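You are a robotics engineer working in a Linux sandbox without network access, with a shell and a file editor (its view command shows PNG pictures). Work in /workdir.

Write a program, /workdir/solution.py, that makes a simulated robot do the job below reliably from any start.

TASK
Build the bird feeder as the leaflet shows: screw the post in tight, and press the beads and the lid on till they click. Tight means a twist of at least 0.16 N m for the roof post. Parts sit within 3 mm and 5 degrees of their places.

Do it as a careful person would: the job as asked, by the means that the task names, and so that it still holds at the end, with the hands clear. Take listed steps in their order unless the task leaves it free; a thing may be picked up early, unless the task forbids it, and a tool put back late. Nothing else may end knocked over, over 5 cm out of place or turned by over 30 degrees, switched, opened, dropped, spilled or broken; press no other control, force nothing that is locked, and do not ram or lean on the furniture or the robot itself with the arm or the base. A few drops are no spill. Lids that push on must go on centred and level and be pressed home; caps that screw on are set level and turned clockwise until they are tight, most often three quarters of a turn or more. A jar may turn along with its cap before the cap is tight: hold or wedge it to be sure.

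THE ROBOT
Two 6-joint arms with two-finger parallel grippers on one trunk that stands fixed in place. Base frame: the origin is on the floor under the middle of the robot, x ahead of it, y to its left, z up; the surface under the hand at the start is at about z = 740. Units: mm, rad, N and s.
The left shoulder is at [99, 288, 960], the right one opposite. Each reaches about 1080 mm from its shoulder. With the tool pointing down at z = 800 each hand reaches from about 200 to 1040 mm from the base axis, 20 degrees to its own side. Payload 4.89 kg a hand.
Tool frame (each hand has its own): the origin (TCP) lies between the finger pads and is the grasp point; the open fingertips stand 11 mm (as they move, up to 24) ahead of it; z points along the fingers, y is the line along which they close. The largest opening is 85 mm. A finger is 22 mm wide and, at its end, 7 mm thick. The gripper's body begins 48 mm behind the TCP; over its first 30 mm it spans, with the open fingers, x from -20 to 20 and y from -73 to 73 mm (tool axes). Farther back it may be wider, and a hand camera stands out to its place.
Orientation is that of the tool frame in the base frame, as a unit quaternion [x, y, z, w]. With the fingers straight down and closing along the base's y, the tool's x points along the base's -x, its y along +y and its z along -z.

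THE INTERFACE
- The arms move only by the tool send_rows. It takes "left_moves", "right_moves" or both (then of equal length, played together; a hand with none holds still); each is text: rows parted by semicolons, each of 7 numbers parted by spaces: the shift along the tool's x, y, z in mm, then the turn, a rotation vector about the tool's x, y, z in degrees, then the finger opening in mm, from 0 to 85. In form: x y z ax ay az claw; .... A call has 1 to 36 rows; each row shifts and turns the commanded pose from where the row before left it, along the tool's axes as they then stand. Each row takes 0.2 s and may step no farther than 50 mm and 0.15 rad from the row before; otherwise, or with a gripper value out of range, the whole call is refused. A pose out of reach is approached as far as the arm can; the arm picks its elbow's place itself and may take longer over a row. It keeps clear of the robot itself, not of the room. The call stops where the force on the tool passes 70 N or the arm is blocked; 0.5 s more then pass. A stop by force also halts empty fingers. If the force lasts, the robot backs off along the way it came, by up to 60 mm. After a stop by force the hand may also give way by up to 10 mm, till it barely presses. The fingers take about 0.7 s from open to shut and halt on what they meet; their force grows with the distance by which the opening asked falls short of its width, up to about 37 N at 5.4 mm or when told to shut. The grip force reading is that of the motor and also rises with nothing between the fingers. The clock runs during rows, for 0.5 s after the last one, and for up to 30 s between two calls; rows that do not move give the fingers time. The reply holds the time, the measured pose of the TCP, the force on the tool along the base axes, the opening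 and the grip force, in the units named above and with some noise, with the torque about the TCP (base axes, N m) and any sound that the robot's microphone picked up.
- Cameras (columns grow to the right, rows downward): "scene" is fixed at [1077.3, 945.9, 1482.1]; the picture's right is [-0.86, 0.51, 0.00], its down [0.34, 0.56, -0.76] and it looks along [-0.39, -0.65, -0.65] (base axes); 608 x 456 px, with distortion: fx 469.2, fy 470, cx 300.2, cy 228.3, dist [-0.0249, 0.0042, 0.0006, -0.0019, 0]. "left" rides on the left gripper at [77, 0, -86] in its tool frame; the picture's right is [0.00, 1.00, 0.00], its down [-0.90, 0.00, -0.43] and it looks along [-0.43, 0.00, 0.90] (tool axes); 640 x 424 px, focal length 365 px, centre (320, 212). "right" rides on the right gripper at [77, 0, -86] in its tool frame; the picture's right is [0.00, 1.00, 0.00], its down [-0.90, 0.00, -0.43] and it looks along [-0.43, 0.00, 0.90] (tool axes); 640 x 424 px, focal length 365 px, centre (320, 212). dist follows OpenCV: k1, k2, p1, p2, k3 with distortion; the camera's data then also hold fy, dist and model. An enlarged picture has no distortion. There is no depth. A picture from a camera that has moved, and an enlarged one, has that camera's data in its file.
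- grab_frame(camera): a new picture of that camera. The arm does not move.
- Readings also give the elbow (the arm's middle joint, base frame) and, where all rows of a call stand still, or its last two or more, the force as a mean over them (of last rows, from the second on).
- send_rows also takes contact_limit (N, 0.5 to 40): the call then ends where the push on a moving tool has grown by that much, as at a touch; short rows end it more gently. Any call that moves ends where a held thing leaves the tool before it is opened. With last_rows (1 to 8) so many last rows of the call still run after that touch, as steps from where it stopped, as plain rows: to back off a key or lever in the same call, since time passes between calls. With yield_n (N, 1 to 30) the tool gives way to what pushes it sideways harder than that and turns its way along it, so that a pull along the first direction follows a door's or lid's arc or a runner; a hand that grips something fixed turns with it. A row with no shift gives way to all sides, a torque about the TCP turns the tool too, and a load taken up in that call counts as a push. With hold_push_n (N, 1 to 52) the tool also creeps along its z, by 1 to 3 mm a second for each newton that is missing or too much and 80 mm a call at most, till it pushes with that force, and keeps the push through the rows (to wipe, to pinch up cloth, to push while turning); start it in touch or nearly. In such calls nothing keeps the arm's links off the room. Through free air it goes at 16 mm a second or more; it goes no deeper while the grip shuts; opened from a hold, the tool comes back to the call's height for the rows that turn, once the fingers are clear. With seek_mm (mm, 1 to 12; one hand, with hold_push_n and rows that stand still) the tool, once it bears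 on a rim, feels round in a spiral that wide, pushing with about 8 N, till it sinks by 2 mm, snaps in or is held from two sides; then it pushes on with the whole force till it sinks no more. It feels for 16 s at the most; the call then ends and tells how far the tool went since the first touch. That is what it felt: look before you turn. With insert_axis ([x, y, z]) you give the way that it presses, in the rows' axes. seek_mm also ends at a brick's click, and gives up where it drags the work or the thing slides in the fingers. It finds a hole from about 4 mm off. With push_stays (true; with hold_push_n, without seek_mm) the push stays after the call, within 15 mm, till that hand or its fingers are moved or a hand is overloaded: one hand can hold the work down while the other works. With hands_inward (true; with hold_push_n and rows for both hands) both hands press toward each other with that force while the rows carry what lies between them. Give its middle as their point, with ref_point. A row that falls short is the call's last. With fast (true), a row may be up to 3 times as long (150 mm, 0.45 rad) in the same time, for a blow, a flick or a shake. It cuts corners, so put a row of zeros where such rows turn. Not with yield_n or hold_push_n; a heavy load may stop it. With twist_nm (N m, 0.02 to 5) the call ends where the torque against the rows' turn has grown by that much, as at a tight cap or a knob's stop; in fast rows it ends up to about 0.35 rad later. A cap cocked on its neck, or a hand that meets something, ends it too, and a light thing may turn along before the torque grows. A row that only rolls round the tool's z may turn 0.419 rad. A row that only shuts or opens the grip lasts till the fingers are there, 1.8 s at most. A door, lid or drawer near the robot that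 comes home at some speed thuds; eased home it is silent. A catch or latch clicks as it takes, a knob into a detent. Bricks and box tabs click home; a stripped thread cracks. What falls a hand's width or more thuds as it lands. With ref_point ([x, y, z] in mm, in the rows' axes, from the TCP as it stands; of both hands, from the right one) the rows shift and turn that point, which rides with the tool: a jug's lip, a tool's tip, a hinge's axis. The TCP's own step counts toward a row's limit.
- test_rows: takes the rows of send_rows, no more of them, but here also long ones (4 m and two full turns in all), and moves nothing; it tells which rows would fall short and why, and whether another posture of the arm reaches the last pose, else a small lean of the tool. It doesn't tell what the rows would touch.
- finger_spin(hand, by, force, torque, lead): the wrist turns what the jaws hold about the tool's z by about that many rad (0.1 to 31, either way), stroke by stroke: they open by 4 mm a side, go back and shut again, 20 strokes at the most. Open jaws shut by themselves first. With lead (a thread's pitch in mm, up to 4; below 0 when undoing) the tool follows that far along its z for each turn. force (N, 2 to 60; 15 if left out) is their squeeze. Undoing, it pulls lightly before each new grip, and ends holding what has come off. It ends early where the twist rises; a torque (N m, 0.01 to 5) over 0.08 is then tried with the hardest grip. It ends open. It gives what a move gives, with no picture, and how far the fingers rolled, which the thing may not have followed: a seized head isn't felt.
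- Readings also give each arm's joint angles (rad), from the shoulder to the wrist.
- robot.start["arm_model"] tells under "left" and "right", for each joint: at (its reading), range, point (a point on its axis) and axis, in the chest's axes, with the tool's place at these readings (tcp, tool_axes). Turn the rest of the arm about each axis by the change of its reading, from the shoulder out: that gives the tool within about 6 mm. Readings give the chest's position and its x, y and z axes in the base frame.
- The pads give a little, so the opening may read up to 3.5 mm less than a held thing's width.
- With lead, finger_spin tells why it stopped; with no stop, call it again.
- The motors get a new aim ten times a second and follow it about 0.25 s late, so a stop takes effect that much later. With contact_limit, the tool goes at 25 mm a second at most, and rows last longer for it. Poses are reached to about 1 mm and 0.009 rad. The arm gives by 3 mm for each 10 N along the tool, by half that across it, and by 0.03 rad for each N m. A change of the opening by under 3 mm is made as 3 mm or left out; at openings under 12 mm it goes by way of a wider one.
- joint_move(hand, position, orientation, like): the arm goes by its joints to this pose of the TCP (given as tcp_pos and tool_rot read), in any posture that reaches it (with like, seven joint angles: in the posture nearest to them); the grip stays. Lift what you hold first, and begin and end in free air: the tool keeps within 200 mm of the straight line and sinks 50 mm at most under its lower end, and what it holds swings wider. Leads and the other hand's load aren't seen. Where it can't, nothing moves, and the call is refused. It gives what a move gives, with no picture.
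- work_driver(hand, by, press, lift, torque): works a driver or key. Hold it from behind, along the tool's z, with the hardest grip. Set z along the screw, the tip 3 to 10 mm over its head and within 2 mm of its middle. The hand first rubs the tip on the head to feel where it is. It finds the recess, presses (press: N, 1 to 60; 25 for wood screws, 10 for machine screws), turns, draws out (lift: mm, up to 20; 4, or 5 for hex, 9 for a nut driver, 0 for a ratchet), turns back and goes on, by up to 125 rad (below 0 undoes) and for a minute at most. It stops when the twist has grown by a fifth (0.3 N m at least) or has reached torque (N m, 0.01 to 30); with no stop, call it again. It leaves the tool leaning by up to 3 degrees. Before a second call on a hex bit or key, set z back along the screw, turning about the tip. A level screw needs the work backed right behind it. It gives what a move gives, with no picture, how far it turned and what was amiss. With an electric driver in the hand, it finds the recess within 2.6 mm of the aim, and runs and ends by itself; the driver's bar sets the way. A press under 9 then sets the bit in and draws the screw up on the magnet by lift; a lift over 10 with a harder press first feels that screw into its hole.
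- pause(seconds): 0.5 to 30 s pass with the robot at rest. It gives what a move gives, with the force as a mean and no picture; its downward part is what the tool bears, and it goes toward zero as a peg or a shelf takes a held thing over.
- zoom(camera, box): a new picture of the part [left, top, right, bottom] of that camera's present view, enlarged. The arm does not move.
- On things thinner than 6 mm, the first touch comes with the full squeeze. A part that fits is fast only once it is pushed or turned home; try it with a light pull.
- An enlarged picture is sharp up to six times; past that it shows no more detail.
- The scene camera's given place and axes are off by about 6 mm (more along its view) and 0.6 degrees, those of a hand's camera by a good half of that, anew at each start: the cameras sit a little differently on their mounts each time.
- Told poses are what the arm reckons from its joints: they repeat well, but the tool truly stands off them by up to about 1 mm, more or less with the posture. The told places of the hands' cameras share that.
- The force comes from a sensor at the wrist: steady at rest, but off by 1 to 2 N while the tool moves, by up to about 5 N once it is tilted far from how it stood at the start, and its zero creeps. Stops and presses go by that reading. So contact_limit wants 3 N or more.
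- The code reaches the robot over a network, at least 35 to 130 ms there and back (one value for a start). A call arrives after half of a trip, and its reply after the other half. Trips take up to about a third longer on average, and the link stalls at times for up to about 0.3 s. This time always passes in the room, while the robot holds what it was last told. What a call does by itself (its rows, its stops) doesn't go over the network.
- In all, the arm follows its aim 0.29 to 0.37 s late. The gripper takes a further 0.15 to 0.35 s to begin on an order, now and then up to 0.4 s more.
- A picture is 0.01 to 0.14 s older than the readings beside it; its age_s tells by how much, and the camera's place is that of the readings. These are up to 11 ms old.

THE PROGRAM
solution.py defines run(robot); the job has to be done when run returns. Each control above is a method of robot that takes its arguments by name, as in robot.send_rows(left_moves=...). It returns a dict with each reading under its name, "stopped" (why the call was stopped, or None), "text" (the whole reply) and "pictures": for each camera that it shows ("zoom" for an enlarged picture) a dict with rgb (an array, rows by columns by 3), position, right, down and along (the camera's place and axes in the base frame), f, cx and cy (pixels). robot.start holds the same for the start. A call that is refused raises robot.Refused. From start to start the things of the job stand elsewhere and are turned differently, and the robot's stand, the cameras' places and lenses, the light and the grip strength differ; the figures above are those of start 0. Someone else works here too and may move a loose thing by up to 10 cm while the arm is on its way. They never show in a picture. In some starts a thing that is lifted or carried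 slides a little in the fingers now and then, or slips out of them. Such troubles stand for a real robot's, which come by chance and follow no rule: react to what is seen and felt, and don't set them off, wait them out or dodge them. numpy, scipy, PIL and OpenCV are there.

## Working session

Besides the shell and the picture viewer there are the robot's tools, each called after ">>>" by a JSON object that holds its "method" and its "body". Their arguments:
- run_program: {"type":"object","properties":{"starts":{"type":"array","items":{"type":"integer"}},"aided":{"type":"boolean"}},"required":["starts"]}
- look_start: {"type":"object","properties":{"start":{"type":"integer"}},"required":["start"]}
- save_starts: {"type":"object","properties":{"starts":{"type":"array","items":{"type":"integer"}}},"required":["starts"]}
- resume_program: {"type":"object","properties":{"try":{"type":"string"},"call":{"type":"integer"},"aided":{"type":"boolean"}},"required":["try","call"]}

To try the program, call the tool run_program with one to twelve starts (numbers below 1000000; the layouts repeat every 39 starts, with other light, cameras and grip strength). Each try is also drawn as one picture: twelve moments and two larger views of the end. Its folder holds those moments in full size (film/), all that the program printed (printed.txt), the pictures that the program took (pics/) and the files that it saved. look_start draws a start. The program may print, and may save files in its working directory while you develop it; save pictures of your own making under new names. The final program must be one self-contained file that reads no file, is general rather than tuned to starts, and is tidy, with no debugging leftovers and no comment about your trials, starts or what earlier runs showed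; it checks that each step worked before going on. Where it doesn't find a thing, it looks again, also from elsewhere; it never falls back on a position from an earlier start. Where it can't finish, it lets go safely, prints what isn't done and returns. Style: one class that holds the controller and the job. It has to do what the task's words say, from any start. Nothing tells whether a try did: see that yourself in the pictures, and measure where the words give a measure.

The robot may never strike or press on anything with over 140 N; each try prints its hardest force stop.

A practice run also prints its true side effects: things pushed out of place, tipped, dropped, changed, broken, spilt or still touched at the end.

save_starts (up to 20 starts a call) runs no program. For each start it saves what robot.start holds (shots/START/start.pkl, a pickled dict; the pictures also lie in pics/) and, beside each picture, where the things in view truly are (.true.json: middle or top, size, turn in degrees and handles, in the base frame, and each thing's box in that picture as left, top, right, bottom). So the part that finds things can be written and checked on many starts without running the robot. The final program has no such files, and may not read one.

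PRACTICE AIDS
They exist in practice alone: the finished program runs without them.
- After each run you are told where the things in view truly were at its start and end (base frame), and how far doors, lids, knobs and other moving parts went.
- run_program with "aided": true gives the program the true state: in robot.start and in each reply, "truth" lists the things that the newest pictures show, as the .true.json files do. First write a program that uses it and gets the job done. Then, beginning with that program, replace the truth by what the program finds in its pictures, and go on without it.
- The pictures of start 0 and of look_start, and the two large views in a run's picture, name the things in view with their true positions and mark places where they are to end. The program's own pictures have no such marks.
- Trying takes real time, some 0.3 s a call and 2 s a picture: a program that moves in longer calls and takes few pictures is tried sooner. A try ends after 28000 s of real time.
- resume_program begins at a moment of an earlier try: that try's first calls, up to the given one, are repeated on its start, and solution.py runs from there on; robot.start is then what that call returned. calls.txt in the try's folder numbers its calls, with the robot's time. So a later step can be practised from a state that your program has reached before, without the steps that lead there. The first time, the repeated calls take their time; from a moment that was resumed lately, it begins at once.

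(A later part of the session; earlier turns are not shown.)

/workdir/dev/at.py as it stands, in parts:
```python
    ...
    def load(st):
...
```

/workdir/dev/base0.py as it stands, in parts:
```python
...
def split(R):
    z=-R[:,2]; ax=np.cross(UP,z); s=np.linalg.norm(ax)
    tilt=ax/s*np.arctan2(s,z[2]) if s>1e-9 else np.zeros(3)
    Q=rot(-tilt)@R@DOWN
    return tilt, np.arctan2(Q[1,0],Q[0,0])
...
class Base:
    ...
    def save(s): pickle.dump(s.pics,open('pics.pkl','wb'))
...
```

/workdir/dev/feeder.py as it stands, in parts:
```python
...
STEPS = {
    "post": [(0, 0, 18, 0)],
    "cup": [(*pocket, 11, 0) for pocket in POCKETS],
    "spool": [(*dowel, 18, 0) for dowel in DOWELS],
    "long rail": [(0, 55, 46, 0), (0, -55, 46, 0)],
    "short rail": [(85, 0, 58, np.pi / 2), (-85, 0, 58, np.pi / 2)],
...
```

>>> {"method": "run_program", "body": {"starts": [27,28,29,30,31,32,33,34,35,36,37,38], "aided": false}}

```text
start 27: the program ran to its end; ended at 1211 s after 499 calls; force stops 0; side effects: none; picture: runs/044_start27/film.png
truly, at the start (base frame, mm): feeder board middle [896.0, -130.0, 780.0], turned -92.0 degrees; seed cup middle [761.0, 120.0, 763.0], turned -91.0 degrees; seed cup middle [660.0, -106.0, 763.0], turned -139.0 degrees; thread spool middle [858.0, 20.0, 754.0], turned 136.0 degrees; thread spool middle [777.0, -27.0, 754.0], turned -180.0 degrees; thread spool middle [724.0, -326.0, 754.0], turned -155.0 degrees; thread spool middle [756.0, -206.0, 754.0], turned -169.0 degrees; long rail middle [861.0, -287.0, 746.0], turned 7.0 degrees; long rail middle [899.0, -343.0, 746.0], turned 2.0 degrees; short rail middle [847.0, -407.0, 746.0], turned 172.0 degrees; short rail middle [1089.0, -443.0, 746.0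], turned -152.0 degrees; roof post middle [661.0, 58.0, 752.0], turned 81.0 degrees; wooden bead middle [780.0, 276.0, 751.0], turned 109.0 degrees; wooden bead middle [1020.0, -226.0, 751.0], turned -179.0 degrees; wooden bead middle [926.0, 59.0, 751.0], turned 68.0 degrees; wooden bead middle [820.0, -468.0, 751.0], turned 170.0 degrees
truly, at the end (base frame, mm): feeder board middle [896.0, -129.0, 780.0], turned -92.0 degrees; seed cup middle [898.0, -81.0, 774.0], turned 177.0 degrees; seed cup middle [895.0, -175.0, 774.0], turned -95.0 degrees; thread spool middle [845.0, -42.0, 772.0], turned 59.0 degrees; thread spool middle [837.0, -212.0, 772.0], turned -176.0 degrees; thread spool middle [954.0, -46.0, 772.0], turned -129.0 degrees; thread spool middle [948.0, -215.0, 772.0], turned 176.0 degrees; long rail middle [841.0, -127.0, 792.0], turned 88.0 degrees; long rail middle [951.0, -131.0, 792.0], turned 88.0 degrees; short rail middle [892.0, -213.0, 804.0], turned 178.0 degrees; short rail middle [899.0, -44.0, 804.0], turned 178.0 degrees; roof post middle [896.0, -129.0, 826.0], turned 83.0 degrees; wooden bead middle [954.0, -46.0, 821.0], turned 64.0 degrees; wooden bead middle [844.0, -42.0, 821.0], turned -166.0 degrees; wooden bead middle [838.0, -212.0, 821.0], turned 52.0 degrees; wooden bead middle [948.0, -216.0, 821.0], turned -176.0 degrees
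The bird feeder is built.

start 28: the program ran to its end; ended at 1142 s after 440 calls; force stops 0; side effects: none; picture: runs/044_start28/film.png
truly, at the start (base frame, mm): feeder board middle [670.0, -182.0, 780.0], turned -179.0 degrees; seed cup middle [937.0, 6.0, 763.0], turned 10.0 degrees; seed cup middle [1022.0, 27.0, 763.0], turned 143.0 degrees; thread spool middle [770.0, -30.0, 754.0], turned 83.0 degrees; thread spool middle [709.0, -21.0, 754.0], turned -50.0 degrees; thread spool middle [637.0, -70.0, 754.0], turned 123.0 degrees; thread spool middle [498.0, 15.0, 754.0], turned 51.0 degrees; long rail middle [508.0, -188.0, 746.0], turned -90.0 degrees; long rail middle [430.0, -195.0, 746.0], turned -98.0 degrees; short rail middle [467.0, -35.0, 746.0], turned 178.0 degrees; short rail middle [323.0, -69.0, 746.0], turned 69.0 degrees; roof post middle [826.0, -144.0, 754.0], turned -9.0 degrees; wooden bead middle [819.0, -277.0, 751.0], turned -111.0 degrees; wooden bead middle [911.0, -67.0, 751.0], turned 6.0 degrees; wooden bead middle [642.0, 42.0, 751.0], turned -76.0 degrees; wooden bead middle [636.0, -293.0, 751.0], turned 31.0 degrees
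truly, at the end (base frame, mm): feeder board middle [669.0, -182.0, 780.0], turned -179.0 degrees; seed cup middle [624.0, -182.0, 774.0], turned 11.0 degrees; seed cup middle [715.0, -181.0, 774.0], turned -82.0 degrees; thread spool middle [756.0, -235.0, 772.0], turned -7.0 degrees; thread spool middle [753.0, -125.0, 772.0], turned 9.0 degrees; thread spool middle [584.0, -128.0, 772.0], turned -12.0 degrees; thread spool middle [586.0, -238.0, 772.0], turned 69.0 degrees; long rail middle [670.0, -237.0, 792.0], turned -179.0 degrees; long rail middle [669.0, -126.0, 792.0], turned -179.0 degrees; short rail middle [585.0, -183.0, 804.0], turned -89.0 degrees; short rail middle [754.0, -181.0, 804.0], turned 91.0 degrees; roof post middle [669.0, -182.0, 826.0], turned 180.0 degrees; wooden bead middle [755.0, -235.0, 821.0], turned -36.0 degrees; wooden bead middle [754.0, -125.0, 821.0], turned 81.0 degrees; wooden bead middle [584.0, -128.0, 821.0], turned -16.0 degrees; wooden bead middle [585.0, -238.0, 821.0], turned -163.0 degrees
The bird feeder is built.

start 29: the program ran to its end; ended at 1010 s after 376 calls; force stops 0; side effects: none; picture: runs/044_start29/film.png
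truly, at the start (base frame, mm): feeder board middle [676.0, 137.0, 780.0], turned -143.0 degrees; seed cup middle [729.0, 438.0, 763.0], turned 27.0 degrees; seed cup middle [676.0, 359.0, 763.0], turned -41.0 degrees; thread spool middle [399.0, 145.0, 754.0], turned 22.0 degrees; thread spool middle [517.0, -186.0, 754.0], turned 43.0 degrees; thread spool middle [464.0, 129.0, 754.0], turned 128.0 degrees; thread spool middle [332.0, 65.0, 754.0], turned 13.0 degrees; long rail middle [596.0, 6.0, 746.0], turned -44.0 degrees; long rail middle [551.0, -18.0, 746.0], turned -38.0 degrees; short rail middle [517.0, -75.0, 746.0], turned -30.0 degrees; short rail middle [392.0, -74.0, 746.0], turned 104.0 degrees; roof post middle [928.0, 536.0, 754.0], turned -1.0 degrees; wooden bead middle [706.0, -10.0, 751.0], turned 179.0 degrees; wooden bead middle [624.0, 307.0, 751.0], turned -14.0 degrees; wooden bead middle [778.0, 48.0, 751.0], turned 79.0 degrees; wooden bead middle [840.0, 192.0, 751.0], turned 26.0 degrees
truly, at the end (base frame, mm): feeder board middle [676.0, 207.0, 780.0], turned -143.0 degrees; seed cup middle [713.0, 234.0, 774.0], turned -101.0 degrees; seed cup middle [640.0, 179.0, 774.0], turned -30.0 degrees; thread spool middle [641.0, 112.0, 772.0], turned -32.0 degrees; thread spool middle [777.0, 214.0, 772.0], turned 49.0 degrees; thread spool middle [575.0, 200.0, 772.0], turned 120.0 degrees; thread spool middle [711.0, 303.0, 772.0], turned -63.0 degrees; long rail middle [709.0, 163.0, 792.0], turned 37.0 degrees; long rail middle [644.0, 252.0, 792.0], turned 37.0 degrees; short rail middle [608.0, 156.0, 804.0], turned -53.0 degrees; short rail middle [744.0, 259.0, 804.0], turned 127.0 degrees; roof post middle [676.0, 207.0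, 826.0], turned 158.0 degrees; wooden bead middle [575.0, 200.0, 821.0], turned 155.0 degrees; wooden bead middle [711.0, 302.0, 821.0], turned -23.0 degrees; wooden bead middle [641.0, 112.0, 821.0], turned 42.0 degrees; wooden bead middle [777.0, 214.0, 821.0], turned -41.0 degrees
The bird feeder is built.

start 30: the program ran to its end; ended at 987 s after 376 calls; force stops 0; side effects: none; picture: runs/044_start30/film.png
truly, at the start (base frame, mm): feeder board middle [682.0, 145.0, 780.0], turned -135.0 degrees; seed cup middle [773.0, 408.0, 763.0], turned 26.0 degrees; seed cup middle [862.0, 479.0, 763.0], turned 59.0 degrees; thread spool middle [476.0, 177.0, 754.0], turned 111.0 degrees; thread spool middle [764.0, 48.0, 754.0], turned -56.0 degrees; thread spool middle [375.0, 96.0, 754.0], turned -100.0 degrees; thread spool middle [582.0, 301.0, 754.0], turned 111.0 degrees; long rail middle [483.0, -195.0, 746.0], turned -40.0 degrees; long rail middle [583.0, -15.0, 746.0], turned 168.0 degrees; short rail middle [627.0, -187.0, 746.0], turned 134.0 degrees; short rail middle [498.0, -129.0, 746.0], turned -45.0 degrees; roof post middle [688.0, 375.0, 807.0], turned -172.0 degrees; wooden bead middle [810.0, 99.0, 751.0], turned 37.0 degrees; wooden bead middle [554.0, 169.0, 751.0], turned 162.0 degrees; wooden bead middle [715.0, 306.0, 751.0], turned -152.0 degrees; wooden bead middle [541.0, 236.0, 751.0], turned -164.0 degrees
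truly, at the end (base frame, mm): feeder board middle [683.0, 145.0, 780.0], turned -135.0 degrees; seed cup middle [650.0, 112.0, 774.0], turned 59.0 degrees; thread spool middle [662.0, 46.0, 772.0], turned 65.0 degrees; thread spool middle [704.0, 244.0, 772.0], turned -144.0 degrees; thread spool middle [584.0, 123.0, 772.0], turned 96.0 degrees; long rail middle [643.0, 184.0, 792.0], turned 45.0 degrees; long rail middle [722.0, 106.0, 792.0], turned -135.0 degrees; short rail middle [743.0, 205.0, 804.0], turned 135.0 degrees; short rail middle [623.0, 84.0, 804.0], turned -45.0 degrees; roof post middle [683.0, 145.0, 826.0], turned 165.0 degrees; wooden bead middle [584.0, 124.0, 821.0], turned 161.0 degrees; wooden bead middle [704.0, 244.0, 821.0], turned 118.0 degrees; wooden bead middle [662.0, 46.0, 821.0], turned 151.0 degrees; pot lid middle [683.0, 145.0, 908.0], turned 73.0 degrees
The bird feeder is built.

start 31: the program ran to its end; ended at 1013 s after 370 calls; force stops 0; side effects: none; picture: runs/044_start31/film.png
truly, at the start (base frame, mm): feeder board middle [691.0, 296.0, 780.0], turned -132.0 degrees; seed cup middle [866.0, 690.0, 763.0], turned -177.0 degrees; seed cup middle [597.0, 462.0, 763.0], turned 59.0 degrees; thread spool middle [529.0, 229.0, 754.0], turned 8.0 degrees; thread spool middle [613.0, 134.0, 754.0], turned -148.0 degrees; thread spool middle [398.0, 142.0, 754.0], turned -61.0 degrees; thread spool middle [473.0, 44.0, 754.0], turned 46.0 degrees; long rail middle [419.0, 283.0, 746.0], turned 46.0 degrees; long rail middle [509.0, 162.0, 746.0], turned 137.0 degrees; short rail middle [610.0, 62.0, 746.0], turned 44.0 degrees; short rail middle [417.0, 88.0, 746.0], turned 50.0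 degrees; roof post middle [802.0, 576.0, 754.0], turned 12.0 degrees; wooden bead middle [730.0, 154.0, 751.0], turned -46.0 degrees; wooden bead middle [553.0, 403.0, 751.0], turned -24.0 degrees; wooden bead middle [635.0, 544.0, 751.0], turned -105.0 degrees; wooden bead middle [339.0, 159.0, 751.0], turned 24.0 degrees
truly, at the end (base frame, mm): feeder board middle [691.0, 295.0, 780.0], turned -132.0 degrees; seed cup middle [723.0, 328.0, 774.0], turned 50.0 degrees; seed cup middle [660.0, 261.0, 774.0], turned 62.0 degrees; thread spool middle [593.0, 269.0, 772.0], turned -4.0 degrees; thread spool middle [709.0, 394.0, 772.0], turned -118.0 degrees; thread spool middle [789.0, 320.0, 772.0], turned 42.0 degrees; long rail middle [733.0, 258.0, 792.0], turned 48.0 degrees; long rail middle [651.0, 332.0, 792.0], turned -133.0 degrees; short rail middle [634.0, 231.0, 804.0], turned -42.0 degrees; short rail middle [748.0, 358.0, 804.0], turned -42.0 degrees; roof post middle [691.0, 295.0, 826.0], turned 166.0 degrees; wooden bead middle [674.0, 195.0, 821.0], turned -74.0 degrees; wooden bead middle [593.0, 269.0, 821.0], turned -82.0 degrees; wooden bead middle [708.0, 394.0, 821.0], turned -177.0 degrees; wooden bead middle [789.0, 320.0, 821.0], turned 12.0 degrees; pot lid middle [692.0, 294.0, 908.0], turned 123.0 degrees
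The bird feeder is built.

start 32: the program ran to its end; ended at 1001 s after 376 calls; force stops 0; side effects: none; picture: runs/044_start32/film.png
truly, at the start (base frame, mm): feeder board middle [742.0, 127.0, 780.0], turned 21.0 degrees; seed cup middle [700.0, 416.0, 763.0], turned -151.0 degrees; seed cup middle [847.0, 554.0, 763.0], turned -102.0 degrees; thread spool middle [349.0, 68.0, 754.0], turned -42.0 degrees; thread spool middle [391.0, 36.0, 754.0], turned -71.0 degrees; thread spool middle [527.0, 237.0, 754.0], turned 113.0 degrees; thread spool middle [676.0, 265.0, 754.0], turned 11.0 degrees; long rail middle [587.0, -23.0, 746.0], turned -45.0 degrees; long rail middle [548.0, -32.0, 746.0], turned -45.0 degrees; short rail middle [452.0, -96.0, 746.0], turned -89.0 degrees; short rail middle [574.0, 64.0, 746.0], turned -35.0 degrees; roof post middle [621.0, 345.0, 807.0], turned 56.0 degrees; wooden bead middle [581.0, 210.0, 751.0], turned -109.0 degrees; wooden bead middle [883.0, 226.0, 751.0], turned -30.0 degrees; wooden bead middle [443.0, 174.0, 751.0], turned 5.0 degrees; wooden bead middle [441.0, 62.0, 751.0], turned -49.0 degrees
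truly, at the end (base frame, mm): feeder board middle [741.0, 123.0, 780.0], turned 19.0 degrees; seed cup middle [698.0, 107.0, 774.0], turned -178.0 degrees; seed cup middle [785.0, 137.0, 774.0], turned 111.0 degrees; thread spool middle [804.0, 202.0, 772.0], turned -115.0 degrees; thread spool middle [839.0, 99.0, 772.0], turned -96.0 degrees; thread spool middle [679.0, 43.0, 772.0], turned 26.0 degrees; thread spool middle [643.0, 147.0, 772.0], turned -29.0 degrees; long rail middle [724.0, 176.0, 792.0], turned 19.0 degrees; long rail middle [760.0, 71.0, 792.0], turned 19.0 degrees; short rail middle [821.0, 151.0, 804.0], turned -71.0 degrees; short rail middle [661.0, 95.0, 804.0], turned -71.0 degrees; roof post middle [741.0, 123.0, 826.0], turned 49.0 degrees; wooden bead middle [643.0, 147.0, 821.0], turned -165.0 degrees; wooden bead middle [804.0, 203.0, 821.0], turned -100.0 degrees; wooden bead middle [679.0, 43.0, 821.0], turned -51.0 degrees; wooden bead middle [840.0, 99.0, 821.0], turned -89.0 degrees
The bird feeder is built.

start 33: the program ran to its end; ended at 1159 s after 427 calls; force stops 0; side effects: none; picture: runs/044_start33/film.png
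truly, at the start (base frame, mm): feeder board middle [682.0, 145.0, 780.0], turned -135.0 degrees; seed cup middle [992.0, 420.0, 763.0], turned 76.0 degrees; seed cup middle [913.0, 463.0, 763.0], turned -108.0 degrees; thread spool middle [698.0, -6.0, 754.0], turned 168.0 degrees; thread spool middle [564.0, 268.0, 754.0], turned 39.0 degrees; thread spool middle [475.0, 202.0, 754.0], turned -94.0 degrees; thread spool middle [512.0, 44.0, 754.0], turned -149.0 degrees; long rail middle [605.0, 8.0, 746.0], turned -45.0 degrees; long rail middle [461.0, 92.0, 746.0], turned -136.0 degrees; short rail middle [532.0, -104.0, 746.0], turned 97.0 degrees; short rail middle [512.0, -216.0, 746.0], turned 139.0 degrees; roof post middle [668.0, 297.0, 807.0], turned -135.0 degrees; wooden bead middle [655.0, 393.0, 751.0], turned 159.0 degrees; wooden bead middle [743.0, 20.0, 751.0], turned 85.0 degrees; wooden bead middle [603.0, 242.0, 751.0], turned -33.0 degrees; pot lid middle [827.0, 348.0, 764.0], turned 49.0 degrees
truly, at the end (base frame, mm): feeder board middle [684.0, 147.0, 780.0], turned -134.0 degrees; seed cup middle [652.0, 113.0, 774.0], turned 76.0 degrees; seed cup middle [716.0, 180.0, 774.0], turned 132.0 degrees; thread spool middle [665.0, 47.0, 772.0], turned 123.0 degrees; thread spool middle [586.0, 125.0, 772.0], turned 9.0 degrees; thread spool middle [783.0, 169.0, 772.0], turned -95.0 degrees; thread spool middle [705.0, 246.0, 772.0], turned 107.0 degrees; long rail middle [724.0, 108.0, 792.0], turned 45.0 degrees; long rail middle [646.0, 185.0, 792.0], turned -134.0 degrees; short rail middle [625.0, 86.0, 804.0], turned 136.0 degrees; short rail middle [743.0, 208.0, 804.0], turned 135.0 degrees; roof post middle [684.0, 147.0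, 826.0], turned -139.0 degrees; wooden bead middle [783.0, 169.0, 821.0], turned 100.0 degrees; wooden bead middle [585.0, 124.0, 821.0], turned -139.0 degrees; wooden bead middle [704.0, 246.0, 821.0], turned -64.0 degrees; pot lid middle [684.0, 146.0, 908.0], turned 34.0 degrees
The bird feeder is built.

start 34: the program ran to its end; ended at 934 s after 358 calls; force stops 0; side effects: none; picture: runs/044_start34/film.png
truly, at the start (base frame, mm): feeder board middle [702.0, 162.0, 780.0], turned -44.0 degrees; seed cup middle [698.0, 354.0, 763.0], turned 5.0 degrees; seed cup middle [898.0, 428.0, 763.0], turned 116.0 degrees; thread spool middle [452.0, 69.0, 754.0], turned 22.0 degrees; thread spool middle [396.0, 26.0, 754.0], turned -68.0 degrees; thread spool middle [557.0, 250.0, 754.0], turned 148.0 degrees; thread spool middle [448.0, 177.0, 754.0], turned 40.0 degrees; long rail middle [540.0, -227.0, 746.0], turned -41.0 degrees; long rail middle [566.0, -10.0, 746.0], turned -71.0 degrees; short rail middle [656.0, -235.0, 746.0], turned -42.0 degrees; short rail middle [340.0, -24.0, 746.0], turned -46.0 degrees; roof post middle [850.0, 550.0, 754.0], turned -72.0 degrees; wooden bead middle [596.0, 291.0, 751.0], turned 112.0 degrees; wooden bead middle [777.0, 473.0, 751.0], turned 81.0 degrees; wooden bead middle [503.0, 108.0, 751.0], turned 102.0 degrees; wooden bead middle [620.0, 67.0, 751.0], turned 56.0 degrees
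truly, at the end (base frame, mm): feeder board middle [702.0, 162.0, 780.0], turned -44.0 degrees; seed cup middle [668.0, 194.0, 774.0], turned -8.0 degrees; seed cup middle [736.0, 131.0, 774.0], turned -153.0 degrees; thread spool middle [726.0, 63.0, 772.0], turned 129.0 degrees; thread spool middle [604.0, 181.0, 772.0], turned 165.0 degrees; thread spool middle [679.0, 261.0, 772.0], turned -49.0 degrees; long rail middle [740.0, 201.0, 792.0], turned -44.0 degrees; long rail middle [664.0, 122.0, 792.0], turned -44.0 degrees; short rail middle [764.0, 103.0, 804.0], turned 46.0 degrees; short rail middle [642.0, 221.0, 804.0], turned 46.0 degrees; roof post middle [702.0, 162.0, 826.0], turned 47.0 degrees; wooden bead middle [680.0, 261.0, 821.0], turned 157.0 degrees; wooden bead middle [802.0, 142.0, 821.0], turned 113.0 degrees; wooden bead middle [603.0, 181.0, 821.0], turned 163.0 degrees; wooden bead middle [725.0, 63.0, 821.0], turned 87.0 degrees; pot lid middle [702.0, 162.0, 907.0], turned -145.0 degrees
The bird feeder is built.

start 35: the program ran to its end; ended at 1136 s after 418 calls; force stops 0; side effects: none; picture: runs/044_start35/film.png
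truly, at the start (base frame, mm): feeder board middle [813.0, 214.0, 780.0], turned -34.0 degrees; seed cup middle [869.0, 551.0, 763.0], turned -32.0 degrees; seed cup middle [1006.0, 609.0, 763.0], turned -120.0 degrees; thread spool middle [713.0, 442.0, 754.0], turned -143.0 degrees; thread spool middle [648.0, 317.0, 754.0], turned 150.0 degrees; thread spool middle [470.0, 61.0, 754.0], turned -131.0 degrees; thread spool middle [531.0, 97.0, 754.0], turned -58.0 degrees; long rail middle [610.0, 187.0, 746.0], turned 109.0 degrees; long rail middle [577.0, -124.0, 746.0], turned 127.0 degrees; short rail middle [566.0, -30.0, 746.0], turned -46.0 degrees; short rail middle [686.0, -54.0, 746.0], turned -133.0 degrees; roof post middle [752.0, 394.0, 754.0], turned -76.0 degrees; wooden bead middle [852.0, 461.0, 751.0], turned 106.0 degrees; wooden bead middle [717.0, 104.0, 751.0], turned -10.0 degrees; wooden bead middle [427.0, 169.0, 751.0], turned -108.0 degrees; wooden bead middle [504.0, 153.0, 751.0], turned 124.0 degrees
truly, at the end (base frame, mm): feeder board middle [813.0, 213.0, 780.0], turned -35.0 degrees; seed cup middle [776.0, 240.0, 774.0], turned -52.0 degrees; seed cup middle [851.0, 187.0, 774.0], turned -20.0 degrees; thread spool middle [915.0, 209.0, 772.0], turned -118.0 degrees; thread spool middle [776.0, 307.0, 772.0], turned 64.0 degrees; thread spool middle [851.0, 119.0, 772.0], turned 36.0 degrees; thread spool middle [712.0, 217.0, 772.0], turned -18.0 degrees; long rail middle [782.0, 167.0, 792.0], turned 145.0 degrees; long rail middle [845.0, 258.0, 792.0], turned 145.0 degrees; short rail middle [744.0, 261.0, 804.0], turned 55.0 degrees; short rail middle [883.0, 164.0, 804.0], turned -125.0 degrees; roof post middle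 [813.0, 213.0, 826.0], turned 40.0 degrees; wooden bead middle [775.0, 307.0, 821.0], turned 146.0 degrees; wooden bead middle [712.0, 217.0, 821.0], turned 61.0 degrees; wooden bead middle [915.0, 209.0, 821.0], turned -38.0 degrees; pot lid middle [814.0, 213.0, 908.0], turned -122.0 degrees
The bird feeder is built.

start 36: the program ran to its end; ended at 1186 s after 415 calls; force stops 0; side effects: none; picture: runs/044_start36/film.png
truly, at the start (base frame, mm): feeder board middle [749.0, 150.0, 780.0], turned 65.0 degrees; seed cup middle [768.0, 399.0, 763.0], turned 129.0 degrees; seed cup middle [864.0, 499.0, 763.0], turned -160.0 degrees; thread spool middle [657.0, 283.0, 754.0], turned 112.0 degrees; thread spool middle [444.0, 154.0, 754.0], turned -11.0 degrees; thread spool middle [374.0, 118.0, 754.0], turned -138.0 degrees; thread spool middle [314.0, 27.0, 754.0], turned -135.0 degrees; long rail middle [612.0, 9.0, 746.0], turned -52.0 degrees; long rail middle [520.0, 19.0, 746.0], turned -42.0 degrees; short rail middle [488.0, -75.0, 746.0], turned 141.0 degrees; short rail middle [549.0, -238.0, 746.0], turned -52.0 degrees; roof post middle [507.0, 190.0, 807.0], turned -58.0 degrees; wooden bead middle [613.0, 249.0, 751.0], turned -166.0 degrees; wooden bead middle [571.0, 183.0, 751.0], turned -4.0 degrees; wooden bead middle [368.0, -31.0, 751.0], turned -59.0 degrees; wooden bead middle [397.0, -70.0, 751.0], turned -49.0 degrees
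truly, at the end (base frame, mm): feeder board middle [766.0, 151.0, 780.0], turned 58.0 degrees; seed cup middle [790.0, 192.0, 774.0], turned 23.0 degrees; seed cup middle [743.0, 112.0, 774.0], turned -147.0 degrees; thread spool middle [763.0, 253.0, 772.0], turned 51.0 degrees; thread spool middle [675.0, 107.0, 772.0], turned 3.0 degrees; thread spool middle [769.0, 51.0, 772.0], turned -158.0 degrees; long rail middle [719.0, 181.0, 792.0], turned 59.0 degrees; long rail middle [813.0, 123.0, 792.0], turned 59.0 degrees; short rail middle [721.0, 80.0, 804.0], turned 149.0 degrees; short rail middle [810.0, 224.0, 804.0], turned -31.0 degrees; roof post middle [766.0, 151.0, 826.0], turned -53.0 degrees; wooden bead middle [675.0, 108.0, 821.0], turned 165.0 degrees; wooden bead middle [764.0, 253.0, 821.0], turned -18.0 degrees; wooden bead middle [857.0, 195.0, 821.0], turned -45.0 degrees; wooden bead middle [769.0, 50.0, 821.0], turned -53.0 degrees; pot lid middle [766.0, 151.0, 908.0], turned 117.0 degrees
The bird feeder is built.

start 37: the program ran to its end; ended at 1086 s after 397 calls; force stops 0; side effects: none; picture: runs/044_start37/film.png
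truly, at the start (base frame, mm): feeder board middle [685.0, -180.0, 780.0], turned -180.0 degrees; seed cup middle [843.0, -78.0, 763.0], turned 146.0 degrees; seed cup middle [894.0, -289.0, 763.0], turned 19.0 degrees; thread spool middle [731.0, -44.0, 754.0], turned -158.0 degrees; thread spool middle [607.0, -37.0, 754.0], turned -151.0 degrees; thread spool middle [403.0, -261.0, 754.0], turned 108.0 degrees; thread spool middle [435.0, -10.0, 754.0], turned -108.0 degrees; long rail middle [531.0, -193.0, 746.0], turned -102.0 degrees; long rail middle [462.0, -206.0, 746.0], turned -94.0 degrees; short rail middle [369.0, -127.0, 746.0], turned 98.0 degrees; short rail middle [354.0, -375.0, 746.0], turned -74.0 degrees; roof post middle [774.0, -310.0, 755.0], turned 41.0 degrees; wooden bead middle [879.0, -163.0, 751.0], turned -25.0 degrees; wooden bead middle [908.0, 1.0, 751.0], turned 9.0 degrees; wooden bead middle [316.0, -106.0, 751.0], turned -138.0 degrees; wooden bead middle [527.0, 5.0, 751.0], turned 161.0 degrees
truly, at the end (base frame, mm): feeder board middle [686.0, -180.0, 780.0], turned -180.0 degrees; seed cup middle [639.0, -180.0, 774.0], turned 161.0 degrees; seed cup middle [731.0, -180.0, 774.0], turned -147.0 degrees; thread spool middle [771.0, -125.0, 772.0], turned -97.0 degrees; thread spool middle [600.0, -125.0, 772.0], turned 118.0 degrees; thread spool middle [601.0, -236.0, 772.0], turned 174.0 degrees; thread spool middle [770.0, -235.0, 772.0], turned -19.0 degrees; long rail middle [686.0, -235.0, 792.0], turned -180.0 degrees; long rail middle [686.0, -125.0, 792.0], turned 180.0 degrees; short rail middle [601.0, -180.0, 804.0], turned 90.0 degrees; short rail middle [771.0, -181.0, 804.0], turned 90.0 degrees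; roof post middle [686.0, -180.0, 826.0], turned 166.0 degrees; wooden bead middle [770.0, -125.0, 821.0], turned 50.0 degrees; wooden bead middle [771.0, -235.0, 821.0], turned 83.0 degrees; wooden bead middle [601.0, -236.0, 821.0], turned -77.0 degrees; wooden bead middle [600.0, -126.0, 821.0], turned -139.0 degrees
The bird feeder is built.

start 38: the program ran to its end; ended at 1130 s after 421 calls; force stops 0; side effects: none; picture: runs/044_start38/film.png
truly, at the start (base frame, mm): feeder board middle [667.0, 148.0, 780.0], turned -52.0 degrees; seed cup middle [742.0, 385.0, 763.0], turned -48.0 degrees; seed cup middle [751.0, 478.0, 763.0], turned 59.0 degrees; thread spool middle [299.0, -2.0, 754.0], turned -94.0 degrees; thread spool middle [387.0, 86.0, 754.0], turned -49.0 degrees; thread spool middle [512.0, 214.0, 754.0], turned -82.0 degrees; long rail middle [589.0, -9.0, 746.0], turned -45.0 degrees; long rail middle [556.0, -59.0, 746.0], turned -45.0 degrees; short rail middle [521.0, -121.0, 746.0], turned -43.0 degrees; short rail middle [504.0, -177.0, 746.0], turned -51.0 degrees; roof post middle [930.0, 438.0, 754.0], turned 169.0 degrees; wooden bead middle [626.0, 349.0, 751.0], turned -123.0 degrees; wooden bead middle [674.0, 311.0, 751.0], turned -122.0 degrees; wooden bead middle [842.0, 106.0, 751.0], turned -105.0 degrees; wooden bead middle [582.0, 281.0, 751.0], turned -75.0 degrees; pot lid middle [853.0, 267.0, 764.0], turned -132.0 degrees
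truly, at the end (base frame, mm): feeder board middle [669.0, 147.0, 780.0], turned -52.0 degrees; seed cup middle [640.0, 184.0, 774.0], turned -85.0 degrees; seed cup middle [698.0, 112.0, 774.0], turned 142.0 degrees; thread spool middle [660.0, 248.0, 772.0], turned 3.0 degrees; thread spool middle [678.0, 46.0, 772.0], turned 44.0 degrees; thread spool middle [765.0, 114.0, 772.0], turned 154.0 degrees; thread spool middle [573.0, 180.0, 772.0], turned -60.0 degrees; long rail middle [625.0, 113.0, 792.0], turned -52.0 degrees; long rail middle [713.0, 181.0, 792.0], turned -52.0 degrees; short rail middle [722.0, 80.0, 804.0], turned 38.0 degrees; short rail middle [617.0, 214.0, 804.0], turned 38.0 degrees; roof post middle [669.0, 147.0, 826.0], turned 154.0 degrees; wooden bead middle [678.0, 46.0, 821.0], turned -82.0 degrees; wooden bead middle [573.0, 181.0, 821.0], turned -128.0 degrees; wooden bead middle [764.0, 114.0, 821.0], turned -36.0 degrees; wooden bead middle [660.0, 248.0, 821.0], turned -8.0 degrees
The bird feeder is built.
```

```bash
cd /workdir && ls runs/044_start29 runs/044_start29/film && ls runs/044_start29/pics | head -8 && head -c 2500 runs/044_start29/calls.txt && cat dev/t_slips.py dev/t_miss.py
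```

```text
runs/044_start29:
calls.txt
film
film.png
pics
printed.txt
solution.py

runs/044_start29/film:
00_0s.png
01_46s.png
02_69s.png
03_123s.png
04_161s.png
05_233s.png
06_300s.png
07_428s.png
08_535s.png
09_737s.png
10_867s.png
11_1010s.png
000_left.json
000_left.png
000_right.json
000_right.png
000_scene.json
000_scene.png
004_left.json
004_left.png
1 7.9 s send_rows
2 11.3 s send_rows
3 11.3 s grab_frame
4 16.8 s send_rows
5 16.9 s grab_frame
6 21.3 s send_rows
7 21.4 s grab_frame
8 25.9 s send_rows
9 26.0 s grab_frame
10 31.6 s send_rows
11 31.7 s grab_frame
12 39.6 s send_rows
13 39.6 s grab_frame
14 45.5 s send_rows
15 45.6 s grab_frame
16 52.3 s send_rows
17 52.4 s grab_frame
18 57.3 s send_rows
19 57.4 s grab_frame
20 62.9 s send_rows
21 62.9 s grab_frame
22 69.5 s send_rows
23 69.5 s grab_frame
24 76.4 s send_rows
25 76.4 s grab_frame
26 81.1 s send_rows
27 81.2 s grab_frame
28 87.9 s send_rows
29 88.0 s grab_frame
30 92.0 s send_rows
31 92.1 s grab_frame
32 97.5 s send_rows
33 97.6 s grab_frame
34 102.5 s send_rows
35 102.5 s grab_frame
36 107.2 s send_rows
37 107.3 s grab_frame
38 116.6 s send_rows
39 116.7 s grab_frame
40 121.6 s send_rows
41 123.2 s send_rows
42 124.5 s send_rows
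43 132.8 s send_rows
44 136.5 s send_rows
45 136.6 s grab_frame
46 137.1 s grab_frame
47 139.8 s send_rows
48 141.4 s send_rows
49 142.9 s send_rows
50 144.5 s send_rows
51 147.1 s send_rows
52 148.4 s send_rows
53 150.2 s send_rows
54 150.2 s grab_frame
55 155.6 s send_rows
56 155.7 s grab_frame
57 160.6 s send_rows
58 162.1 s send_rows
59 163.5 s send_rows
60 171.7 s send_rows
61 173.1 s send_rows
62 173.1 s grab_frame
63 173.6 s grab_frame
64 176.2 s send_rows
65 180.1 s send_rows
66 181.6 s send_rows
67 182.8 s send_rows
68 191.5 s send_rows
69 193.2 s send_rows
70 194.4 s send_rows
71 202.4 s send_rows
72 204.1 s send_rows
73 205.4 s send_rows
74 207.0 s send_rows
75 215.0 s send_rows
76 221.7 s send_rows
77 223.5 s send_rows
78 224.7 s send_rows
79 232.6 s send_rows
80 234.4 s send_rows
81 235.9 s send_rows
82 237.5 s send_rows
83 245.9 s send_rows
84 252.8 s send_rows
85 254.6 s send_rows
86 255.8 s send_rows
87 263.8 s send_rows
88 265.5 s send_rows
89 267.1 s send_rows
90 268.6 s send_rows
91 277.4 s send_rows
92 284.4 s send_rows
93 286.0 s send_rows
94 287.1 s send_rows
95 295.1 s send_rows
96 296.9 s send_rows
97 298.4 s send_rows
98 300.0 s send_rows
99 308.0 s send_rows
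100 314.7 s send_rows
101 316.5 s send_rows
102 317.6 s send_rows
103 325.6 s send_rows
104 327.4 s send_rows
105 329.1 s send_rows
106 330.7 s send_rows
107 334.7 s send_rows
108 336.3 s send_rows
109 337.4 s send_rows
110 338.6 s send_rows
111 339.7 s send_rows
112 340.9 s send_rows
113 342.6 s send_rows
114 344.2 s send_rows
115 344.2 s grab_frame
116 351.2 s send_rows
117 351.3 s grab_frame
118 356.0 s send_rows
119 358.0 s send_roimport glob,re,numpy as np,collections
rows=[]
for f in sorted(glob.glob('/workdir/runs/0[23][0-9]_*/log.txt')):
    L=open(f).read().split('\n'); kind=None; board=None
    if any('FORCED' in l or 'DROPPED' in l for l in L): continue
    for i,l in enumerate(L):
        m=re.search(r'>do_step (.*)',l)
        if m: kind=m[1]
        m=re.search(r'board<(\S+) (\S+) \S+ y(\S+)',l)
        if m: board=[float(x) for x in m.groups()]
        if 'left the tool' in l and board:
            p=np.array(eval(re.search(r' p(\[.*?\])',l)[1])); a=np.radians(board[2]); d=p[:2]-board[:2]
            q=np.array([d[0]*np.cos(a)+d[1]*np.sin(a),-d[0]*np.sin(a)+d[1]*np.cos(a)])
            over=abs(q[0])<120 and abs(q[1])<90
            rows.append((f.split('/')[-2],kind,q.round().tolist(),round(p[2]-740),'OVER' if over else '',re.search(r'n(\d+)',l)[1],re.search(r'row (\d+)',l)[1], 'built' if 'is built' in open(f.replace('log.txt','printed.txt')).read() else 'FAILED'))
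for r in rows: print(*r)
import glob,pickle,collections,sys
from feeder import STEPS
for d in sorted(sum((glob.glob(f'/workdir/runs/{a}_*') for a in sys.argv[1:]),[])):
    L=pickle.load(open(d+'/states.pkl','rb')); out=[]; cur={}
    for l in L:
        if l['by']!='fetch': continue
        c=collections.Counter(t[0] for t in l['after']['things'])
        for k in list(STEPS)+['leaflet']:
            n=len(STEPS.get(k,[0]))
            if c[k]!=n: cur.setdefault((k,c[k]-n),[]).append(l['n'])
    print(d[-12:],'; '.join('%s%+d %d-%d(%d)'%(*k,v[0],v[-1],len(v)) for k,v in cur.items()))
```

View /workdir/runs/044_start29/film.png

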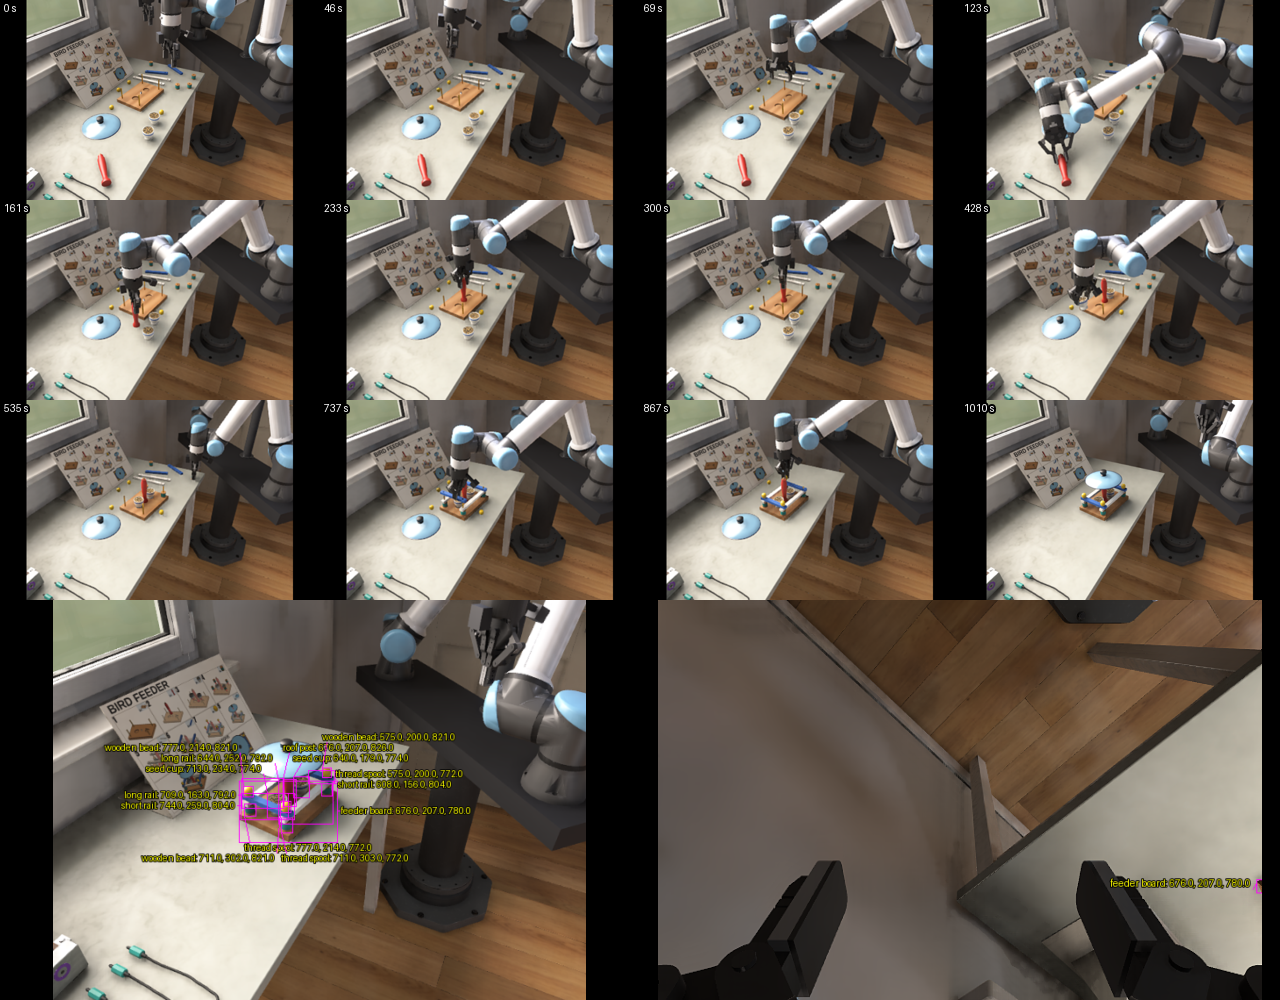

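```bash
cd /workdir && cat > dev/t_final.py <<'E'
import glob,json,sys,numpy as np
from PIL import Image, ImageDraw
run=sys.argv[1]
ds=sorted(glob.glob(f'/workdir/runs/{run}_*'))
print(open(ds[0]+'/printed.txt').read()[:300])
boards={27:(896,-129),28:(669,-182),29:(676,207),30:(683,145),31:(691,295),32:(741,123),33:(684,147),34:(702,162),35:(813,213),36:(766,151),37:(686,-180),38:(669,147)}
M=Image.new('RGB',(4*330,3*330))
for i,d in enumerate(ds):
    s=int(d.split('start')[-1])
    f=sorted(glob.glob(d+'/film/*.png'))[-1]
    im=Image.open(f).convert('RGB'); c=json.load(open(d+'/pics/000_scene.json'))
    p=np.array([*boards[s],830.])-np.array(c['position'])
    z=p@c['along']; k=im.size[0]/608
    fx=c.get('f',c.get('fx')); u=(c['cx']+fx*(p@c['right'])/z)*k; v=(c['cy']+fx*(p@c['down'])/z)*k
    r=190*fx/z*k
    t=im.crop((int(u-r),int(v-r),int(u+r),int(v+r))).resize((330,330),Image.LANCZOS)
    ImageDraw.Draw(t).text((4,4),str(s),fill=(255,0,0))
    M.paste(t,(i%4*330,i//4*330))
M.save('/workdir/tmp/ends_044.png')
E
python3 dev/t_final.py 044; ls runs/044_start27/pics | tail -4; cat runs/044_start27/pics/$(ls runs/044_start27/pics | grep json | tail -1)
```

```text
The bird feeder is built.

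546_right.json
546_right.png
549_right.json
549_right.png
{"position": [814.3, -148.3, 1059.5], "right": [-0.2575, 0.9662, -0.0029], "down": [0.7873, 0.2116, 0.5791], "along": [0.5601, 0.1469, -0.8153], "f": 364.8, "cx": 320.0, "cy": 212.0, "age_s": 0.032}
```

View /workdir/tmp/ends_044.png

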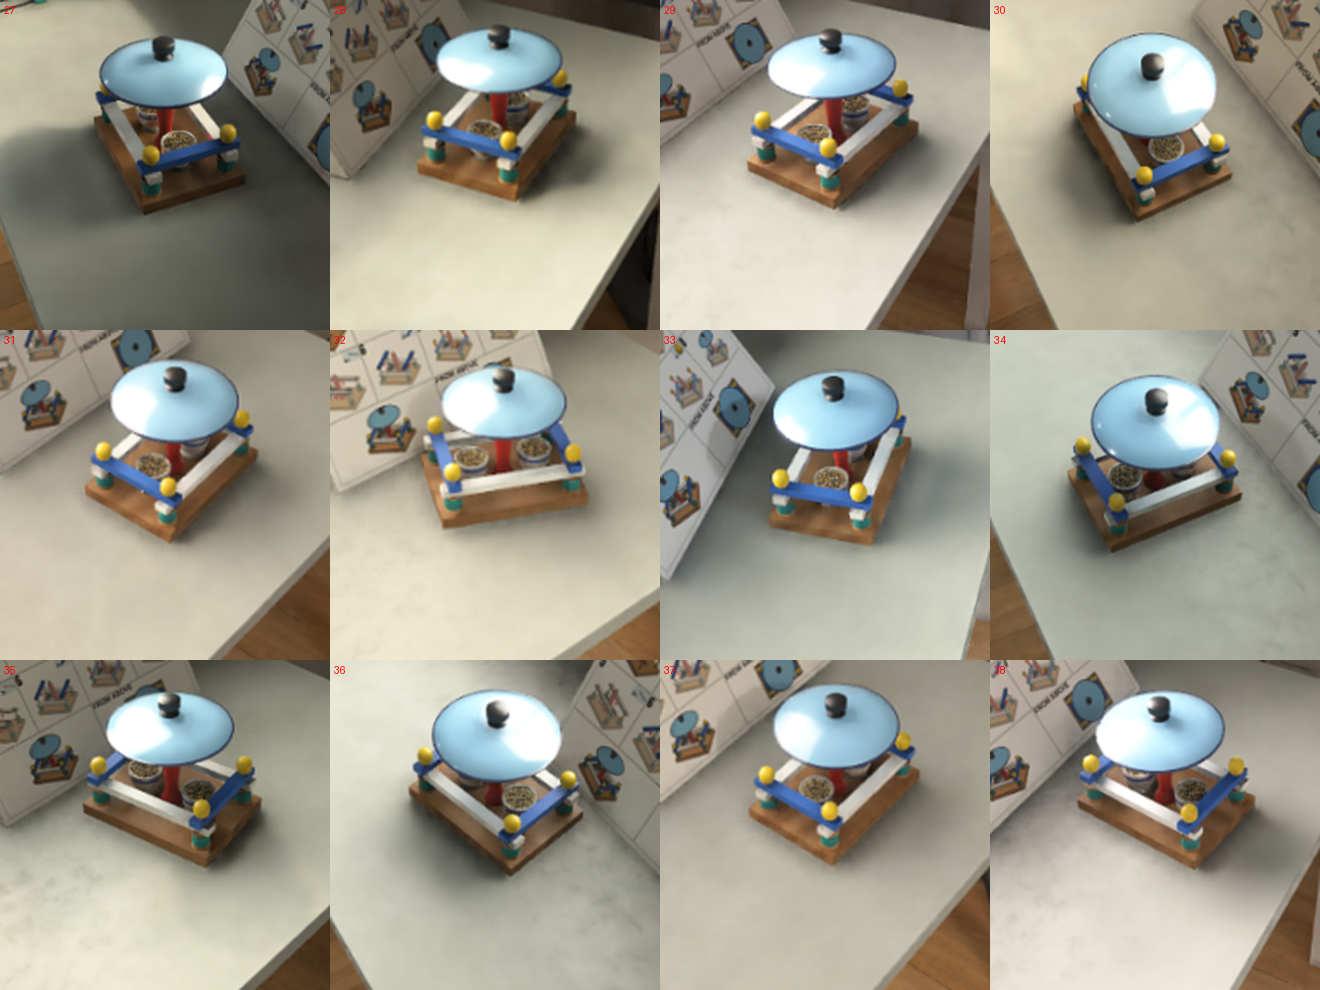

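```bash
cd /workdir && cat > dev/t_seats.py <<'E'
import numpy as np
from feeder import STEPS
Z={'cup':774,'spool':772,'long rail':792,'short rail':804,'post':826,'bead':821,'lid':907.5}
K=dict(c='cup',s='spool',L='long rail',S='short rail',p='post',b='bead',l='lid')
D={
27:"896 -129 -92;c 898 -81 774;c 895 -175 774;s 845 -42 772;s 837 -212 772;s 954 -46 772;s 948 -215 772;L 841 -127 792;L 951 -131 792;S 892 -213 804;S 899 -44 804;p 896 -129 826;b 954 -46 821;b 844 -42 821;b 838 -212 821;b 948 -216 821",
28:"669 -182 -179;c 624 -182 774;c 715 -181 774;s 756 -235 772;s 753 -125 772;s 584 -128 772;s 586 -238 772;L 670 -237 792;L 669 -126 792;S 585 -183 804;S 754 -181 804;p 669 -182 826;b 755 -235 821;b 754 -125 821;b 584 -128 821;b 585 -238 821",
29:"676 207 -143;c 713 234 774;c 640 179 774;s 641 112 772;s 777 214 772;s 575 200 772;s 711 303 772;L 709 163 792;L 644 252 792;S 608 156 804;S 744 259 804;p 676 207 826;b 575 200 821;b 711 302 821;b 641 112 821;b 777 214 821",
30:"683 145 -135;c 650 112 774;s 662 46 772;s 704 244 772;s 584 123 772;L 643 184 792;L 722 106 792;S 743 205 804;S 623 84 804;p 683 145 826;b 584 124 821;b 704 244 821;b 662 46 821;l 683 145 908",
31:"691 295 -132;c 723 328 774;c 660 261 774;s 593 269 772;s 709 394 772;s 789 320 772;L 733 258 792;L 651 332 792;S 634 231 804;S 748 358 804;p 691 295 826;b 674 195 821;b 593 269 821;b 708 394 821;b 789 320 821;l 692 294 908",
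32:"741 123 19;c 698 107 774;c 785 137 774;s 804 202 772;s 839 99 772;s 679 43 772;s 643 147 772;L 724 176 792;L 760 71 792;S 821 151 804;S 661 95 804;p 741 123 826;b 643 147 821;b 804 203 821;b 679 43 821;b 840 99 821",
33:"684 147 -134;c 652 113 774;c 716 180 774;s 665 47 772;s 586 125 772;s 783 169 772;s 705 246 772;L 724 108 792;L 646 185 792;S 625 86 804;S 743 208 804;p 684 147 826;b 783 169 821;b 585 124 821;b 704 246 821;l 684 146 908",
34:"702 162 -44;c 668 194 774;c 736 131 774;s 726 63 772;s 604 181 772;s 679 261 772;L 740 201 792;L 664 122 792;S 764 103 804;S 642 221 804;p 702 162 826;b 680 261 821;b 802 142 821;b 603 181 821;b 725 63 821;l 702 162 907",
35:"813 213 -35;c 776 240 774;c 851 187 774;s 915 209 772;s 776 307 772;s 851 119 772;s 712 217 772;L 782 167 792;L 845 258 792;S 744 261 804;S 883 164 804;p 813 213 826;b 775 307 821;b 712 217 821;b 915 209 821;l 814 213 908",
36:"766 151 58;c 790 192 774;c 743 112 774;s 763 253 772;s 675 107 772;s 769 51 772;L 719 181 792;L 813 123 792;S 721 80 804;S 810 224 804;p 766 151 826;b 675 108 821;b 764 253 821;b 857 195 821;b 769 50 821;l 766 151 908",
37:"686 -180 -180;c 639 -180 774;c 731 -180 774;s 771 -125 772;s 600 -125 772;s 601 -236 772;s 770 -235 772;L 686 -235 792;L 686 -125 792;S 601 -180 804;S 771 -181 804;p 686 -180 826;b 770 -125 821;b 771 -235 821;b 601 -236 821;b 600 -126 821",
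38:"669 147 -52;c 640 184 774;c 698 112 774;s 660 248 772;s 678 46 772;s 765 114 772;s 573 180 772;L 625 113 792;L 713 181 792;S 722 80 804;S 617 214 804;p 669 147 826;b 678 46 821;b 573 181 821;b 764 114 821;b 660 248 821"}
for s,t in D.items():
    b,*ps=t.split(';'); x,y,a=map(float,b.split()); a=np.radians(a)
    R=np.array([[np.cos(a),np.sin(a)],[-np.sin(a),np.cos(a)]]); worst=(0,''); n=0
    for p in ps:
        k,*v=p.split(); k=K[k]; v=np.array(v,float); q=R@(v[:2]-[x,y])
        e=min(np.linalg.norm([*(q-seat[:2]),v[2]-Z[k]]) for seat in STEPS[k]); worst=max(worst,(round(e,1),k)); n+=1
    print(s,n,'parts listed, worst',*worst)
E
cd dev && python3 t_seats.py
```

```text
27 15 parts listed, worst 1.6 cup
28 15 parts listed, worst 1.7 cup
29 15 parts listed, worst 1.5 long rail
30 13 parts listed, worst 1.1 long rail
31 15 parts listed, worst 2.2 spool
32 15 parts listed, worst 1.3 long rail
33 15 parts listed, worst 1.6 spool
34 15 parts listed, worst 1.4 spool
35 15 parts listed, worst 1.1 spool
36 15 parts listed, worst 1.9 spool
37 15 parts listed, worst 1.5 cup
38 15 parts listed, worst 1.7 cup
```

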